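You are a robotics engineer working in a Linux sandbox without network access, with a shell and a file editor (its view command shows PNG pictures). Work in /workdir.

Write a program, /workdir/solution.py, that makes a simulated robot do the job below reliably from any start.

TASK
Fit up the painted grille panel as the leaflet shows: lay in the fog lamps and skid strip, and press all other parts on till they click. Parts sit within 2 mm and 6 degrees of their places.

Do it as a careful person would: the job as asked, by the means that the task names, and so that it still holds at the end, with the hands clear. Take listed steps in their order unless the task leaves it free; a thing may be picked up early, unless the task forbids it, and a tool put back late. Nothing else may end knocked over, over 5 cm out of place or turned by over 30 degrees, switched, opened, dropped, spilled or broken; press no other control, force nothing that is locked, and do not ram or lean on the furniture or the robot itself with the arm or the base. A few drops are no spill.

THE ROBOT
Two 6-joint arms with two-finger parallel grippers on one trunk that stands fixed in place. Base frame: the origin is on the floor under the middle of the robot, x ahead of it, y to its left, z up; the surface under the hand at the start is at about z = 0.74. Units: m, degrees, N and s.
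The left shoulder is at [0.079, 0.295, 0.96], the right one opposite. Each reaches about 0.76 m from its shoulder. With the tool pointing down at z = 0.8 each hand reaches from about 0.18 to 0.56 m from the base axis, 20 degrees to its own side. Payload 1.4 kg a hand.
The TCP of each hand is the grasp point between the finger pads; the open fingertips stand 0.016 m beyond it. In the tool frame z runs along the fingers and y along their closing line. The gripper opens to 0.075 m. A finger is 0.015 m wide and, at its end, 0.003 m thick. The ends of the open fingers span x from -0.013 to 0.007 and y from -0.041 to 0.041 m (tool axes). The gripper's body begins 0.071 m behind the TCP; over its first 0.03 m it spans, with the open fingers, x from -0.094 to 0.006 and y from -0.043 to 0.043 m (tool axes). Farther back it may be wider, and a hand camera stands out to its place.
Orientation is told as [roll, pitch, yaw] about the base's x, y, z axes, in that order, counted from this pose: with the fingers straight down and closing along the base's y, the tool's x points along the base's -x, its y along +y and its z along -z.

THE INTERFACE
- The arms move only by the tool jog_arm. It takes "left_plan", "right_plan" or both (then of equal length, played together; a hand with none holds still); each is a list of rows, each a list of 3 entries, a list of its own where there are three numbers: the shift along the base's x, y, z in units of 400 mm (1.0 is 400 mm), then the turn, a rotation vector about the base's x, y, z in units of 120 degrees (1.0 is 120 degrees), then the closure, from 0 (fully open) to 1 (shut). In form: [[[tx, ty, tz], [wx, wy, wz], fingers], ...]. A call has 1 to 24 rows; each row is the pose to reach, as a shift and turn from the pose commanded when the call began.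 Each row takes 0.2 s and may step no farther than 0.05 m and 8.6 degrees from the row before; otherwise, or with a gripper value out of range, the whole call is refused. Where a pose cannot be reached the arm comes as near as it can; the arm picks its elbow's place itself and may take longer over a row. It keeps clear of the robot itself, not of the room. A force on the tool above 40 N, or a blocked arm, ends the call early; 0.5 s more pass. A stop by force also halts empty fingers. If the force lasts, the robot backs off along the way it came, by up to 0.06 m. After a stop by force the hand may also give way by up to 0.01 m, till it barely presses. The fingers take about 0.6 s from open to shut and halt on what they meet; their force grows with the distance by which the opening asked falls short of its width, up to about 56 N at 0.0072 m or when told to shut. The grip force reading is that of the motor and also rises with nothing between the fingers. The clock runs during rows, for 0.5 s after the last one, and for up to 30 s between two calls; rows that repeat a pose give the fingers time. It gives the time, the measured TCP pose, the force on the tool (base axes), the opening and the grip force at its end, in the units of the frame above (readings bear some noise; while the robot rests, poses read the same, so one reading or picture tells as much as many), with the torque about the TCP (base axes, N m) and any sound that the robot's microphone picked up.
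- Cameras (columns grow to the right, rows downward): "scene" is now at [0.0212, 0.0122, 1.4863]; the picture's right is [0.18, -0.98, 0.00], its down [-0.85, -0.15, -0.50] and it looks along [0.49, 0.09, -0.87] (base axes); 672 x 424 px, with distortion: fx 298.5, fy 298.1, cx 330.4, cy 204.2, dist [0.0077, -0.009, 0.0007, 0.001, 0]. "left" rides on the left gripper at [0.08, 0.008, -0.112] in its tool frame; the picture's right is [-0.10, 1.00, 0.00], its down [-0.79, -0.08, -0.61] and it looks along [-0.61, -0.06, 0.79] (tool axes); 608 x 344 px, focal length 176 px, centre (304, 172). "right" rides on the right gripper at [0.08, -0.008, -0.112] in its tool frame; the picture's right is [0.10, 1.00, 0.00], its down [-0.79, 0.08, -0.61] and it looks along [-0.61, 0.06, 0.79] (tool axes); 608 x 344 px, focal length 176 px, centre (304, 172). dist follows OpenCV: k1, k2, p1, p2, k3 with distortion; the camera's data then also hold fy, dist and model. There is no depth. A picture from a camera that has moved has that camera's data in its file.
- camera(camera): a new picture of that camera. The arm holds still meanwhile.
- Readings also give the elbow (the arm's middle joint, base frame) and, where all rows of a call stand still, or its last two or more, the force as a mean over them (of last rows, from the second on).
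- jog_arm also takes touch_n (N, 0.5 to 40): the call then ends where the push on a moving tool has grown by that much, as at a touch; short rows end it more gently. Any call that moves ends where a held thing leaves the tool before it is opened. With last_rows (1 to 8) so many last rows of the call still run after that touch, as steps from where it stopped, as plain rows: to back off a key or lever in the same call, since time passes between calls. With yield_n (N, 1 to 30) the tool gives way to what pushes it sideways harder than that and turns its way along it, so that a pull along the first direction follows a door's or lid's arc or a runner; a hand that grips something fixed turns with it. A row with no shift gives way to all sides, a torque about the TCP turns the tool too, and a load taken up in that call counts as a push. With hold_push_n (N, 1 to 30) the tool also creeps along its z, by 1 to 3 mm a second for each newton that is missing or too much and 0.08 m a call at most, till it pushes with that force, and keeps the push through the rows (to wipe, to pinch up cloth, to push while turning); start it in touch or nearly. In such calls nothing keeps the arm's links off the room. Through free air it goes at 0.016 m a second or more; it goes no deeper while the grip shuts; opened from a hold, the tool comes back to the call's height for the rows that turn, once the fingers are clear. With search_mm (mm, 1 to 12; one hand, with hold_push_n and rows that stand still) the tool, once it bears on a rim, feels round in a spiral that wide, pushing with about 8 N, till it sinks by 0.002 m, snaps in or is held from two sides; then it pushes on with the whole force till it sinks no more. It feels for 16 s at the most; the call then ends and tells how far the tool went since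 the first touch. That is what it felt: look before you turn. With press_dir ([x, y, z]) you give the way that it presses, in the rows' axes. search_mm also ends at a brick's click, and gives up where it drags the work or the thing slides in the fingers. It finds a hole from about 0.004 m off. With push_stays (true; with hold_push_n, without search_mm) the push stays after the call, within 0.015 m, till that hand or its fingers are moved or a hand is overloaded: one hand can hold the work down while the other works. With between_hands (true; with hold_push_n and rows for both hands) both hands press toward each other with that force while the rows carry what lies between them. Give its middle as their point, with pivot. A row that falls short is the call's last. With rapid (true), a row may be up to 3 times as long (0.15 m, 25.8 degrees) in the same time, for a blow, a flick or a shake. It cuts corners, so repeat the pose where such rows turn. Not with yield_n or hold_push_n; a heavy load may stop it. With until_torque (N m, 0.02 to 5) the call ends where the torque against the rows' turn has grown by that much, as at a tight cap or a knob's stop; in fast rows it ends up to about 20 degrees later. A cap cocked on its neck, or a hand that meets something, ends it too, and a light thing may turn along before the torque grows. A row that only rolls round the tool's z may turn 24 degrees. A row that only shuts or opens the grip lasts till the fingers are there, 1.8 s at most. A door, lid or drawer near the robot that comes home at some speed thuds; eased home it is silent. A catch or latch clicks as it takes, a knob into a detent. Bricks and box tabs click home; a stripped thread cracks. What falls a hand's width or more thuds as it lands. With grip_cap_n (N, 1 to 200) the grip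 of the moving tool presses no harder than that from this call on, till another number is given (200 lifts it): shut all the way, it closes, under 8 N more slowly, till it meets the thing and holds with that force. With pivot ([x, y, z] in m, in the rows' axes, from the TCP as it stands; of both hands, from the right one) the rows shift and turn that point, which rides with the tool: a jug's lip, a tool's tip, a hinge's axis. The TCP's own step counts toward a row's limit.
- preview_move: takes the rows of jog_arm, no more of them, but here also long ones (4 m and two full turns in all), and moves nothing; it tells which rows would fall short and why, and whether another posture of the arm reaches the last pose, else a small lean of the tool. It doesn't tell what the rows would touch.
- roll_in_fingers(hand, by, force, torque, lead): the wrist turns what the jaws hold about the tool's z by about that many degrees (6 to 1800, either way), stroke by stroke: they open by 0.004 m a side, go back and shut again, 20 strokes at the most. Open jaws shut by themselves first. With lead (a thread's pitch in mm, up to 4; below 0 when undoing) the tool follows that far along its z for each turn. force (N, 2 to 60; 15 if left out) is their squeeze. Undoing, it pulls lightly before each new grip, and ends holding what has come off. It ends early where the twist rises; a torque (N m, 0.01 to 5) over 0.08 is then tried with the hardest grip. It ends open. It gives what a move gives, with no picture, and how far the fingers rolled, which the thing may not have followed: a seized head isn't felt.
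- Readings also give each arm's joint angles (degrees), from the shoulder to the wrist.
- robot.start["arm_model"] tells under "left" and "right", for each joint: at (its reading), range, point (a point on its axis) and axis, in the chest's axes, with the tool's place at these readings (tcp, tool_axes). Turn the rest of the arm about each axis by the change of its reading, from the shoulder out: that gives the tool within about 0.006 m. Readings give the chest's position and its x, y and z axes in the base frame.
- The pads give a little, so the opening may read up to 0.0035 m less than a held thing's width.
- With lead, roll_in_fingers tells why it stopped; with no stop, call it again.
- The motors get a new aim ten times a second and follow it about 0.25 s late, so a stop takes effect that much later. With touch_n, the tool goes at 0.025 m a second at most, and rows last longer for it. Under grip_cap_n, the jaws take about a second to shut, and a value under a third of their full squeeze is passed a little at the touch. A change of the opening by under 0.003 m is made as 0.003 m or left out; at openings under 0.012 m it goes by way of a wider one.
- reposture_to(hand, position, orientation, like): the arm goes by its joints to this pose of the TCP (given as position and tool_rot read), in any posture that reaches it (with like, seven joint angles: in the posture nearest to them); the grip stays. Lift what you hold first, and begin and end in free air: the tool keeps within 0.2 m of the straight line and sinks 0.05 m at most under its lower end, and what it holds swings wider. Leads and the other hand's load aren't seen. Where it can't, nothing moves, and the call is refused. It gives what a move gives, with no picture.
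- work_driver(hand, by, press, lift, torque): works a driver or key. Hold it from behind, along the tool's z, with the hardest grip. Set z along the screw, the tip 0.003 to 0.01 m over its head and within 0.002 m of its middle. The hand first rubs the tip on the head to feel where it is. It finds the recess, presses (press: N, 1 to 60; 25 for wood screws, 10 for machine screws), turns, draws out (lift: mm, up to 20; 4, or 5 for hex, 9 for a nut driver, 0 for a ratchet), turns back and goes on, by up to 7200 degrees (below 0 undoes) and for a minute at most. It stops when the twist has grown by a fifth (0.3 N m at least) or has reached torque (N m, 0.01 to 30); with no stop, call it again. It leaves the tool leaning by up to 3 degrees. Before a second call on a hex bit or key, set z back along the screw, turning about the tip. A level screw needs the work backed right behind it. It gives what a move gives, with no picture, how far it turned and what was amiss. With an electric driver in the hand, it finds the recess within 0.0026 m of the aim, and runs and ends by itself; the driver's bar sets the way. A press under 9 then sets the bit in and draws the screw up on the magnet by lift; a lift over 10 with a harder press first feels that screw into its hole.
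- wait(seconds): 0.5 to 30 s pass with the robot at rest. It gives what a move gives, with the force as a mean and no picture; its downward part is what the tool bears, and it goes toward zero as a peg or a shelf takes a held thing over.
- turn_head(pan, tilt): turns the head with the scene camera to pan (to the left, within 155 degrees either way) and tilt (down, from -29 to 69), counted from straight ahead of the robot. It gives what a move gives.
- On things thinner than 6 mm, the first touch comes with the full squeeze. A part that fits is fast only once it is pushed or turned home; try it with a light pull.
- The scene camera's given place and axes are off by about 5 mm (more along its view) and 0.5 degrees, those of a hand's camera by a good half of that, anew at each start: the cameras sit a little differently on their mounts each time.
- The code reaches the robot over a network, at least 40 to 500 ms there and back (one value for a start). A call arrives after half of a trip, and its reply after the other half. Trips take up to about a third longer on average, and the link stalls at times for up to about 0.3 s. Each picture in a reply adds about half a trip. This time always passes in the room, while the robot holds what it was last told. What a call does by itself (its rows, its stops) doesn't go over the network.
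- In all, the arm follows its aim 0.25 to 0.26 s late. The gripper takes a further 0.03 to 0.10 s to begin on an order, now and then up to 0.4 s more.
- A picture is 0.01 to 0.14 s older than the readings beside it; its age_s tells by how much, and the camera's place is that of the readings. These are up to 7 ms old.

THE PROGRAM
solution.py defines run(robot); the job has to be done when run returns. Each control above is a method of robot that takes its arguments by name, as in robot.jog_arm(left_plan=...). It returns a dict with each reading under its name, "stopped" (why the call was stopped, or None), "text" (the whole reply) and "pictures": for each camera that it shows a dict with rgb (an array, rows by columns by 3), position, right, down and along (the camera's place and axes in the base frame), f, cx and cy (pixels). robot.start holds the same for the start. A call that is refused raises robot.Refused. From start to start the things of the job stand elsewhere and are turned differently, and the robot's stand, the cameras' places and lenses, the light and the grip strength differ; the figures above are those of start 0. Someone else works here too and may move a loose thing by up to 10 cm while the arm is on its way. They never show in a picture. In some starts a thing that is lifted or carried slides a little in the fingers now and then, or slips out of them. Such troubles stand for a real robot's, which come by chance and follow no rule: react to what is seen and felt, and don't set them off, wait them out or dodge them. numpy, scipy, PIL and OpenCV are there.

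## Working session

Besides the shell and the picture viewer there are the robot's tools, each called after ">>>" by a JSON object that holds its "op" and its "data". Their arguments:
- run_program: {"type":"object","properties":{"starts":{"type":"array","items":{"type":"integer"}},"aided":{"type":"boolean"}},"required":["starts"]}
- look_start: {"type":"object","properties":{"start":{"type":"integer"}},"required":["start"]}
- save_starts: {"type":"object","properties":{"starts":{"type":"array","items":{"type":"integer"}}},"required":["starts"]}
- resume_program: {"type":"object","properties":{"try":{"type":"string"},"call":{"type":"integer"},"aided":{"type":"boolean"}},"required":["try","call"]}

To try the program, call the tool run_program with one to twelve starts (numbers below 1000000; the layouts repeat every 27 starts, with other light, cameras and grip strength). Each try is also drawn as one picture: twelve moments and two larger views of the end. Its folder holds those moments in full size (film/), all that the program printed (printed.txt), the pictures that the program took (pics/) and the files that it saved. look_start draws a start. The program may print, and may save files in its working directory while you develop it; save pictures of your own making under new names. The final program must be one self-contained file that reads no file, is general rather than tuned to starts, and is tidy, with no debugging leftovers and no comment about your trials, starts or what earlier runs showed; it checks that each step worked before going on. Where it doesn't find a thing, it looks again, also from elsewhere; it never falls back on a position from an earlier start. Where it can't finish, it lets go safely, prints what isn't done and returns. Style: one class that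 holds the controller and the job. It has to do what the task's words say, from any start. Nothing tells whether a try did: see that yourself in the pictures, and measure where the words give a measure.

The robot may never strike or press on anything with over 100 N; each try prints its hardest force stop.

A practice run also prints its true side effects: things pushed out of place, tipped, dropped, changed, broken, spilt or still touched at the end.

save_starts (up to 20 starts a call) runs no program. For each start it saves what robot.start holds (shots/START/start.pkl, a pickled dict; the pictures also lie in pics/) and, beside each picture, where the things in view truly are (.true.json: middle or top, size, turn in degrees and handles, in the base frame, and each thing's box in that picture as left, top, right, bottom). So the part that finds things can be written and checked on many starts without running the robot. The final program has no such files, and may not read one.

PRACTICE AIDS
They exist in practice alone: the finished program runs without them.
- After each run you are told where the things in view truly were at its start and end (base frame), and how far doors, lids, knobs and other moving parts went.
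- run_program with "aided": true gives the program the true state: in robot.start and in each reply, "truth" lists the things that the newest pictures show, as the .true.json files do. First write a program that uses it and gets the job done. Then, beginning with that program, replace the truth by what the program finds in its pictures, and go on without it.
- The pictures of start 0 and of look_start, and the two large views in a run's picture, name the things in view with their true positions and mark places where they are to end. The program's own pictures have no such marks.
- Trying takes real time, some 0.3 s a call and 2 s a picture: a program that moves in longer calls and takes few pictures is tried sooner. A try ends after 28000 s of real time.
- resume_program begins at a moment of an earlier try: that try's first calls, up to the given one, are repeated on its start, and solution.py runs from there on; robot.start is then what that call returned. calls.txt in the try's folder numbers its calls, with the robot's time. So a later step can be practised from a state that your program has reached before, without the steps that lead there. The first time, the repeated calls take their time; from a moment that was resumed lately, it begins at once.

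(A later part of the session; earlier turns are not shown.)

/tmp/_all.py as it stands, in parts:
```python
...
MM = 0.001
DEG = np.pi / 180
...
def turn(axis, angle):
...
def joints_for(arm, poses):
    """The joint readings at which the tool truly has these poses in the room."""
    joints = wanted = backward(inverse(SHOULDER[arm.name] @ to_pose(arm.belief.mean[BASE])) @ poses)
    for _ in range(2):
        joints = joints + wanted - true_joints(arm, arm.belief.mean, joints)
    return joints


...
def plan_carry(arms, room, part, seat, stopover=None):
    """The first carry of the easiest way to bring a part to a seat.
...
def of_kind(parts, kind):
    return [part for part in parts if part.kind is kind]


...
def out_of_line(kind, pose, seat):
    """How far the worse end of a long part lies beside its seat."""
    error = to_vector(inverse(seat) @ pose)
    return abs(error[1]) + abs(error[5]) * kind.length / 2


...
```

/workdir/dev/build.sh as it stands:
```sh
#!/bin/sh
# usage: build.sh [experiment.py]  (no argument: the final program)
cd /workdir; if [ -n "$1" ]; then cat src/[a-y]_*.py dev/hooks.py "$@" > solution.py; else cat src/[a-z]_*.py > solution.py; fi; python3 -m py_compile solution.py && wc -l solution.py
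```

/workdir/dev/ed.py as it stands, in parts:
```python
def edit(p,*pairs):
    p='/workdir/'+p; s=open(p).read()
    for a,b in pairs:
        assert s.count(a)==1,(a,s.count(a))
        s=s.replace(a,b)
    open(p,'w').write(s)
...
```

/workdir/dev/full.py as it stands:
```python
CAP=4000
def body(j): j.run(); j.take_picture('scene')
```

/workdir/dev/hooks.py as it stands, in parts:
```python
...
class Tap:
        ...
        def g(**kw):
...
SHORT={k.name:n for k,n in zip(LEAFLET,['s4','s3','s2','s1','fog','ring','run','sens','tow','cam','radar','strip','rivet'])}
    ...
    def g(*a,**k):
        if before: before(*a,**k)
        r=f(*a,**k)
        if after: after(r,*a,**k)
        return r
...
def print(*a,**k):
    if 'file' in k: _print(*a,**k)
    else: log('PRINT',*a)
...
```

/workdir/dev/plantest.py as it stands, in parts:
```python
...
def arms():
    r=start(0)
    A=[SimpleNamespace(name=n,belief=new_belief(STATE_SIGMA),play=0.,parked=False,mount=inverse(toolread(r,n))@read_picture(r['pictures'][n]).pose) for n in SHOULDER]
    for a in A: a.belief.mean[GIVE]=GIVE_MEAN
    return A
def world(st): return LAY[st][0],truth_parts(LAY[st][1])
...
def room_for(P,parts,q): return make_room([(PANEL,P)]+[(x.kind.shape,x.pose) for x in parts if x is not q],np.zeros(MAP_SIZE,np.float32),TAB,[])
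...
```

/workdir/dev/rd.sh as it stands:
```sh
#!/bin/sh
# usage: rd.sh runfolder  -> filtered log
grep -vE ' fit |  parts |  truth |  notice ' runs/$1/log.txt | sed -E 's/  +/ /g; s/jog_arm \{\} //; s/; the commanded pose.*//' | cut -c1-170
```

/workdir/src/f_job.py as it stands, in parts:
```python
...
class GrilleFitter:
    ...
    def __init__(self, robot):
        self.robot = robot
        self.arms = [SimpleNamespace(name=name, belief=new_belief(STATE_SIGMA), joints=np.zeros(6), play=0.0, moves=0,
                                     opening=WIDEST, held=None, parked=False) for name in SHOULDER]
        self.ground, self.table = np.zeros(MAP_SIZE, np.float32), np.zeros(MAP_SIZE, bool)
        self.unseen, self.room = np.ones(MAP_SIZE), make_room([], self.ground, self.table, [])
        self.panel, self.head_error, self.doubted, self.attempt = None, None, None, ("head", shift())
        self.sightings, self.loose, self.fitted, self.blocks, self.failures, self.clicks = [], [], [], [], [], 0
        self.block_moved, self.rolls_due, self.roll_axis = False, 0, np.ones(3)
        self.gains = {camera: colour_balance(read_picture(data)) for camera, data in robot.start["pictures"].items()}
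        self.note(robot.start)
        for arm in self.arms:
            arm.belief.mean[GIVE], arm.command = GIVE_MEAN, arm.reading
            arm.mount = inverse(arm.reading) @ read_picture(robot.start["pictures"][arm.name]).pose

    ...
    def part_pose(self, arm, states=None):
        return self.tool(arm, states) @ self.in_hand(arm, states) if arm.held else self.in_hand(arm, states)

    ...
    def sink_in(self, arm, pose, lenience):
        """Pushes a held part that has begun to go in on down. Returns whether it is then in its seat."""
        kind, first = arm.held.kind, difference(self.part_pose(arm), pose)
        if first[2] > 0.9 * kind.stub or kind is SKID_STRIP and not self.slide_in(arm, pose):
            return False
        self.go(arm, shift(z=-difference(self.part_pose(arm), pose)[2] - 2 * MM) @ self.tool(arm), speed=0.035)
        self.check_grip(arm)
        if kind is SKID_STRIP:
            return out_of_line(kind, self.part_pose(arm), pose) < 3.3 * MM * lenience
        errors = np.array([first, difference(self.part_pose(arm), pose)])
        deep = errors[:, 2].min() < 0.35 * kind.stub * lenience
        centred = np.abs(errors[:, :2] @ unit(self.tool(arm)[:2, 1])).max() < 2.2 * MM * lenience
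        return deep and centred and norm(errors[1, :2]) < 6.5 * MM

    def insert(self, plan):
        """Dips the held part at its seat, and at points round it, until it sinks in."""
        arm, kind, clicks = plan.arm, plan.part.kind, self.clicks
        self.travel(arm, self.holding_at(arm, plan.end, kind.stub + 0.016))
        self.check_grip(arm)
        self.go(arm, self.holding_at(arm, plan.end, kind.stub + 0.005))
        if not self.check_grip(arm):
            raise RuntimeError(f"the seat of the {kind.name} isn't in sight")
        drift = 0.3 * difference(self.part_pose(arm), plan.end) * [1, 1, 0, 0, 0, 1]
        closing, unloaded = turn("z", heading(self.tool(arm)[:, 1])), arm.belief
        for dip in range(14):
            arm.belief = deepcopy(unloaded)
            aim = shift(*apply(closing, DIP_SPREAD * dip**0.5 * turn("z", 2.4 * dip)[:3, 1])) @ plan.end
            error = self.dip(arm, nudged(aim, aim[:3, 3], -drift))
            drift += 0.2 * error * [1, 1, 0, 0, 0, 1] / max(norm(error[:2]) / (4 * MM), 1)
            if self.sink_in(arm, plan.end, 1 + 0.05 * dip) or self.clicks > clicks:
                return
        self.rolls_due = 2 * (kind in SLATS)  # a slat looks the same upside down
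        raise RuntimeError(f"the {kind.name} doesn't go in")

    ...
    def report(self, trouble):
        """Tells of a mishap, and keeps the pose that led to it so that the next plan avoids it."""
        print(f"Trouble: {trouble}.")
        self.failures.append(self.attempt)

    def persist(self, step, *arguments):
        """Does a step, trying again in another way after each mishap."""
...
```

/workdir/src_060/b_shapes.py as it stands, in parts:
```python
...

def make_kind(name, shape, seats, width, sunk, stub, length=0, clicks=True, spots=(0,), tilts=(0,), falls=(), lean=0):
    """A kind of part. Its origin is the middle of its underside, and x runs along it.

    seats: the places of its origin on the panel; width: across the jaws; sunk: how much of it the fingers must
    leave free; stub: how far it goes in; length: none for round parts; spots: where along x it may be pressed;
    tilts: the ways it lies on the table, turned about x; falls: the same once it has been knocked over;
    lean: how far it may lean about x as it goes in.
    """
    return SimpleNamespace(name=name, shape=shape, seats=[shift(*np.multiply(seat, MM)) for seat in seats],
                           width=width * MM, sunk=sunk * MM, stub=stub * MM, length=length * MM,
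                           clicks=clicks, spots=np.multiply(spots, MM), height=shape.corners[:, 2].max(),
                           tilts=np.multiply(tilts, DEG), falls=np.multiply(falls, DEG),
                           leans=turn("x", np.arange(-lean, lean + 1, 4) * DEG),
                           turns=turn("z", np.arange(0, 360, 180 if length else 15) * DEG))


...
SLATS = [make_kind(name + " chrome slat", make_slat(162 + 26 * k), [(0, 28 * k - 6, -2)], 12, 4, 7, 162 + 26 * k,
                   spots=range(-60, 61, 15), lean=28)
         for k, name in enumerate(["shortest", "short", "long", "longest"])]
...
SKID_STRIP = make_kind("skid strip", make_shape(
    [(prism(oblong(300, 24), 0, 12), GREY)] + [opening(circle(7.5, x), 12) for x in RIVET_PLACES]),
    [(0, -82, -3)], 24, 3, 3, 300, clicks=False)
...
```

```bash
cd /workdir && cat > /tmp/r.py <<'E'
exec(open('/workdir/dev/slatdips.py').read().split("if __name__")[0])
from scipy.spatial.transform import Rotation
import collections
D=collections.defaultdict(list)
for e in eps:
    M=Rotation.from_euler('xyz',np.array(e['rpy'],float),degrees=True).as_matrix(); lean=int(round(abs(np.degrees(np.arcsin(M[2,1])))/4))*4
    D[lean].append(e)
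L={'s1':162,'s2':188,'s3':214,'s4':240}
for k in sorted(D):
    E=D[k]; z=np.array([e['at'][-1][3][2] for e in E]); n=np.array([len(e['at']) for e in E])
    ool=np.array([abs(e['at'][-1][2][1])+abs(np.radians(e['at'][-1][2][5]))*L[e['kind']]/2 for e in E])
    print(k,len(E),'z',np.bincount(z.astype(int)),'first-dip',(n==4).sum(),'noclick',sum('NOCLICK' in e['out'] for e in E),'ool',np.sort(ool)[-6:].round(1))
E
python3 /tmp/r.py; dev/rd.sh 036_start1129 | awk '/PLAN s3/{p=1} p' | head -34
```

```text
0 214 z [  0 184  29   1] first-dip 199 noclick 0 ool [1.5 1.5 1.6 1.6 1.8 2.3]
4 17 z [ 0  0  1  5 10  0  1] first-dip 8 noclick 0 ool [1.3 1.4 1.4 1.5 1.8 2.2]
8 23 z [ 0  0  1  2 20] first-dip 9 noclick 2 ool [2.1 2.1 2.5 2.6 3.1 3.6]
12 8 z [0 0 0 0 8] first-dip 5 noclick 1 ool [0.7 0.9 1.1 1.2 1.2 1.5]
16 13 z [ 0  0  0 12  1] first-dip 9 noclick 0 ool [0.9 1.  1.1 1.2 1.3 1.8]
20 6 z [0 4 1 1] first-dip 1 noclick 0 ool [0.2 0.3 0.6 0.8 0.9 1.1]
24 5 z [0 3 2] first-dip 5 noclick 0 ool [0.5 0.6 0.7 0.9 1.2]
 79 226.7 PLAN s3 left cost 187 at [460.5 -67.5] [ 5 1 -88] -> [ 5 1 -89] w11 STOP [326.7 178.4] #22 true-ref [1.5 1.5 0. ] yaw 93 tilt 0
 82 238.8 sight #23 [ 0.2 -1.2 37.9 0.1 0.1 0.1] true-ref [-0.7 72.5 0. ] yaw 93 tilt 0
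 85 244.9 felt -0.4 True
 86 244.9 sight #24 [ 0.5 1.4 -5.5 -0.2 0.1 -0. ] true-ref [-0.7 72.5 0. ] yaw 93 tilt 0
 92 253.0 picked #24 gap 11.4 grip [ 0.7 0. -3.9 -2.9 -0. -0. ] true-ref [-1.5 72.5 -0.1] yaw 93 tilt 0
 95 259.3 #25 at [-0.7 -0.4 18.9 0.3 0. 0.3] Fz 1 true-ref [-0.7 70.6 19. ] yaw 91 tilt 3
 104 282.5 PLAN s4 right cost 51 at [366. 21.] [ 0 -20 88] -> [-21 -19 98] w12 seat #26 true-ref [2. 2. 0.] yaw -92 tilt 0
 107 293.2 sight #27 [ 3.8 5.5 17.9 -0.4 -0.4 -0.1] true-ref [2.5 0.9 0. ] yaw -92 tilt 0
 109 296.8 felt -0.8 True
 110 296.8 sight #28 [-2.5 -0.5 -6.1 0.2 -0.4 -0.1] true-ref [2.3 0.9 0. ] yaw -92 tilt 0
 118 306.0 F [-0.3, -1.0, -1.5] w 0.0 stopped in row 4 (right hand): the held thing left the tool
 118 306.0 PRINT Trouble: the right arm was held up (stopped in row 4 (right hand): the held thing left the tool
 124 319.8 SURVEY #30 {} extra 0 block 1
 127 337.6 PLAN s4 right cost 52 at [361.5 18. ] [ 0 -16 88] -> [-21 -15 97] w12 seat #31 true-ref [4.5 3. 0. ] yaw -91 tilt 0
 130 346.6 sight #32 [ 0.5 -3.6 17.5 0.2 -0.1 -0.1] true-ref [2.2 1.1 0. ] yaw -91 tilt 0
 132 350.2 felt -0.8 True
 133 350.2 sight #33 [-2.8 -0.3 -6.2 0.1 0. -0.4] true-ref [2. 0.8 0. ] yaw -91 tilt 0
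 139 357.2 picked #34 gap 11.0 grip [ 0.4 -0.1 -0.2 0. 0. -0.1] true-ref [ 2.5 0.3 -0.1] yaw -91 tilt 0
 142 364.3 #35 at [ 1.2 -1.5 20.8 0.9 0.5 0.6] Fz -1 true-ref [-2.7 4.4 22.6] yaw -88 tilt 20
 144 365.9 #36 at [-1.5 -0.9 9.8 0.6 0.1 0.1] Fz 1 true-ref [ 0.3 1.4 11.6] yaw -89 tilt 20
 148 374.3 #37 at [-0.1 3. 2.5 0.7 0.3 0.4] Fz 6 true-ref [-0.7 2.4 3.6] yaw -88 tilt 20
 150 375.6 #38 at [-0.1 2.9 2.8 0.5 0.2 0.5] Fz 4 true-ref [-0.7 3.4 3.6] yaw -88 tilt 20
 154 384.5 #39 at [ 1. 0.3 -1.4 0.3 0.6 0.5] Fz 2 true-ref [3.3 4.4 1.6] yaw -88 tilt 20
 156 385.8 #40 at [ 0.9 0.3 -1.1 0.2 0.5 0.4] Fz 1 true-ref [3.3 4.4 1.6] yaw -88 tilt 20
 156 385.8 inserted s4
 165 404.0 F [2.7, 1.1, 16.2] w 0.0 heard: snap
 166 406.4 press s4 right L37/-0 [11, 16, 1] ok
 170 417.4 PLAN s3 right cost 39 at [321. 247.5] [ 0 -28 91] -> [-14 -27 97] w12 seat #42 true-ref [5. 2.5 0. ] yaw 91 tilt 0
 173 424.6 sight #43 [ 7.6 -2.6 18.9 -0.2 0.3 -0.2] true-ref [ 4.8 -0.2 0. ] yaw 91 tilt 0
 175 428.1 felt -0.4 True
 176 428.1 sight #44 [-3.4 0.1 -5.9 0.2 0.1 -0.1] true-ref [5.3 0.9 0. ] yaw 91 tilt 0
 184 437.4 picked #45 gap 11.0 grip [ 0.3 0.2 1.2 0.1 -0.1 0. ] true-ref [ 6.3 0.4 -0.3] yaw 91 tilt 0
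 187 445.7 #46 at [ 3.2 2. 18.3 1. 0.4 0.3] Fz -0 true-ref [-2.6 6.9 19. ] yaw 91 tilt 12
 189 447.1 #47 at [ 0.4 -0. 9.7 0.2 0.2 0.1] Fz 0 true-ref [ 1.4 3.9 11. ] yaw 91 tilt 13
```

```bash
cd /workdir && dev/rd.sh 061_start4082 | awk '/doesn.t go in/{p=1} p' | grep -E "PLAN|ROLL|PRINT|press|inserted|picked" | cut -c1-150 | head -30;  dev/rd.sh 061_start4082 | awk '/doesn.t go in/{p=1} p' | grep -E "tilt 1[67]" | sed -n 6,16p
```

```text
 267 620.4 PRINT Trouble: the short chrome slat doesn't go in.
 277 645.5 PLAN s2 right cost 23 at [345. -78.] [ 0 -32 124] -> [ -5 -32 94] w12 seat #74 true-ref [4. 0. 0.] yaw 124 tilt 0
 277 645.5 ROLL left [ 0 -12 -56] -> [-61 -6 82] [517. 542.] [ 43.6 56.6 106. -29.7 -40.4 54. ]
 290 679.9 picked #76 gap 10.6 grip [ 2.3 0. -1.7 0.1 0. -0. ] true-ref [ 3.2 0.1 -0. ] yaw 124 tilt 0
 302 711.8 PLAN s2 left cost 28 at [519. 546.] [ 0 -36 73] -> [ 5 -36 -92] w12 seat #78 true-ref [ 5. 1. -1.] yaw -107 tilt 90
 302 711.8 ROLL left [ 0 -12 73] -> [-61 -6 136] [498.3 546.5] [ 19.5 51.3 127.5 -53.5 25.5 98.3]
 314 734.3 picked #80 gap 12.7 grip [-0.8 -0. -5. 0. 0. -0. ] true-ref [ 4.7 -2.3 -1. ] yaw -107 tilt 90
 325 760.1 PLAN s2 left cost 119 at [511.5 556.5] [ -3 0 126] -> [ -3 0 -81] w11 STOP [337.2 183.4] #82 true-ref [ 7.5 -2.5 -1. ] yaw -55 tilt 90
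 335 782.1 picked #84 gap 13.3 grip [-0.6 -0. -2.1 2.1 -0.2 -0. ] true-ref [ 3.5 1.8 -1. ] yaw -55 tilt 90
 348 823.5 PLAN s2 right cost 23 at [337.5 180. ] [ 0 -32 99] -> [ -5 -32 94] w12 seat #86 true-ref [ 5.5 -1. -1. ] yaw 99 tilt 90
 351 834.3 PRINT Trouble: the short chrome slat isn't where it was seen.
 355 843.7 PLAN s2 right cost 24 at [337.5 180. ] [ 0 -28 99] -> [ -5 -28 93] w12 seat #88 true-ref [ 5.5 -1. -1. ] yaw 99 tilt 90
 366 865.4 PRINT Trouble: the short chrome slat lies on its side.
 370 875.5 PLAN s2 right cost 25 at [337.5 180. ] [ 0 -36 99] -> [ -5 -36 94] w12 seat #91 true-ref [ 5.5 -1. -1. ] yaw 99 tilt 90
 370 875.5 ROLL left [ 0 -12 -81] -> [ 61 -6 -88] [531.3 548.9] [ 33.9 52.9 119.3 -45. -30.7 -102.8]
 384 910.7 picked #93 gap 12.7 grip [-1. 0. -5.3 0.1 -0. -0. ] true-ref [ 6.8 -0.8 -1. ] yaw 99 tilt 90
 398 951.2 PLAN s2 left cost 71 at [531. 549.] [ 0 -44 102] -> [ 6 -44 -93] w12 seat #96 true-ref [ 8. -2. 0.] yaw 102 tilt 0
 409 971.7 picked #99 gap 10.8 grip [ 1.1 -0.4 2.3 0.3 1. 0.3] true-ref [8.2 2.7 0.8] yaw 102 tilt 1
 421 998.1 inserted s2
 434 1031.7 press s2 right L27/-0 [10, 17, 7] ok
 440 1050.5 PLAN s1 left cost 16 at [408. 120.] [ 0 -32 -78] -> [ 0 -32 -89] w12 seat #105 true-ref [3. 1. 0.] yaw -79 tilt 0
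 455 1076.6 picked #108 gap 10.8 grip [0.4 0.6 0.6 0. 0.2 0.5] true-ref [ 3.6 -1.5 0.4] yaw -79 tilt 0
 465 1095.0 inserted s1
 478 1128.3 press s1 right L24/0 [11, 18, 3] ok
 484 1146.4 PLAN fog left cost 1 at [451.5 375. ] [ 0 4 40] -> [ 0 4 91] w48 seat #114 true-ref [ 5.5 -1. 0. ] yaw -24 tilt 0
 487 1155.0 PRINT Trouble: the fog lamp isn't where it was seen.
 493 1170.6 PLAN fog left cost 1 at [496.5 312. ] [ 0 4 62] -> [ 0 4 91] w48 seat #117 true-ref [ 4.5 -0. 0. ] yaw -23 tilt 0
 504 1192.1 picked #120 gap 46.7 grip [-0.2 -0.2 0.2 -0.1 0. -0.1] true-ref [ 5.2 -1.4 -0. ] yaw -23 tilt 0
 514 1209.3 inserted fog
```

```bash
cd /workdir && python3 - <<'E'
exec(open('dev/ed.py').read())
edit('src/b_shapes.py',
('''def make_kind(name, shape, seats, width, sunk, stub, length=0, clicks=True, spots=(0,), tilts=(0,), falls=(), lean=0):''',
'''def make_kind(name, shape, seats, width, sunk, stub, length=0, clicks=True, spots=(0,), tilts=(0,), falls=(), leans=()):'''),
('''    lean: how far it may lean about x as it goes in.''','''    leans: how it may lean about x as it goes in, if it can't be held upright.'''),
('''leans=turn("x", np.arange(-lean, lean + 1, 4) * DEG),''','''leans=turn("x", np.append(0, np.outer(leans, [DEG, -DEG]))),'''),
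('''lean=28)''','''leans=range(12, 29, 4))'''))
edit('src/f_job.py',
('''        if kind is SKID_STRIP:
            return out_of_line(kind, self.part_pose(arm), pose) < 3.3 * MM * lenience
        errors''','''        askew = out_of_line(kind, self.part_pose(arm), pose) / lenience
        if kind is SKID_STRIP:
            return askew < 3.3 * MM
        if kind in SLATS and askew > 2.3 * MM:
            return False
        errors'''),
('''1 + 0.05 * dip''','''1 + 0.06 * dip'''),
('''        self.rolls_due = 2 * (kind in SLATS)  # a slat looks the same upside down
''','''        if kind in SLATS and self.troubled == len(self.fitted):
            self.rolls_due = 2  # it may have been turned over, and looks the same upside down
'''),
('''        self.block_moved, self.rolls_due, self.roll_axis = False, 0, np.ones(3)
''','''        self.troubled, self.block_moved, self.rolls_due, self.roll_axis = None, False, 0, np.ones(3)
'''),
('''        print(f"Trouble: {trouble}.")
        self.failures.append(self.attempt)
''','''        print(f"Trouble: {trouble}.")
        self.failures.append(self.attempt)
        self.troubled = len(self.fitted)
'''))
E
cat dev/phead.py; cat > /tmp/r.py <<'E'
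exec(open('/workdir/dev/phead.py').read())
A=arms()
new=SLATS[0].leans; old=turn('x',np.arange(-28,29,4)*DEG)
for st in range(27):
    P,parts=world(st); s='%2d x%.3f'%(st,P[0,3])
    if P[0,3]<.5: continue
    for k in SLATS[::-1]:
        q=of_kind(parts,k)[0]; q.fallen=False; room=room_for(P,parts,q); s+=' | '+SHORT[k.name]
        for k.leans in (old,new):
            p=plan_carry(A,room,q,P@k.seats[0],False); g=p.end@p.grip
            s+=' %.0f:%.0f e%.0f'%(p.cost,abs(np.arcsin(g[2,1]))/DEG,joints_for(p.arm,g)[2]/DEG)
        q.pose=P@k.seats[0]
    print(s,flush=True)
E
timeout 550 python3 /tmp/r.py
```

```text
exec(open('/workdir/dev/plantest.py').read().split("if __name__=='__main__':\n  A=arms")[0].replace("exec(open('/workdir/dev/dettest.py').read())","exec(open('/workdir/dev/dettest.py').read().split('if __name__')[0])"))
 3 x0.535 | s4 36:8 e49 39:12 e52 | s3 23:0 e47 23:0 e47 | s2 12:0 e51 12:0 e51 | s1 10:0 e53 10:0 e53
 5 x0.538 | s4 45:12 e43 45:12 e43 | s3 31:8 e45 34:12 e50 | s2 18:0 e44 18:0 e44 | s1 13:0 e50 13:0 e50
 9 x0.576 | s4 65:24 e46 65:24 e46 | s3 51:16 e45 51:16 e45 | s2 38:8 e46 38:12 e50 | s1 24:4 e48 28:0 e42
11 x0.519 | s4 21:8 e49 27:12 e59 | s3 6:0 e46 6:0 e46 | s2 0:0 e60 0:0 e60 | s1 0:0 e64 0:0 e64
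20 x0.507 | s4 21:0 e45 21:0 e45 | s3 13:0 e49 13:0 e49 | s2 7:0 e55 7:0 e55 | s1 3:0 e57 3:0 e57
22 x0.575 | s4 57:20 e43 57:20 e43 | s3 327:16 e48 327:16 e48 | s2 26:8 e44 28:12 e52 | s1 11:0 e43 11:0 e43
26 x0.509 | s4 22:4 e47 24:0 e41 | s3 8:0 e54 8:0 e54 | s2 4:0 e57 4:0 e57 | s1 2:0 e63 2:0 e63
```

```bash
cd /workdir
dev/build.sh dev/full.py; python3 -c "
for s in (3029,4167,4194,4180,4163,4161,4162,4169,4184,4189,4190,4207): print(s,s%27,end='; ')"; df -h /workdir | tail -1
```

```text
1998 solution.py
3029 5; 4167 9; 4194 9; 4180 22; 4163 5; 4161 3; 4162 4; 4169 11; 4184 26; 4189 4; 4190 5; 4207 22; /dev/vda        252G   26G   56G  32% /
```

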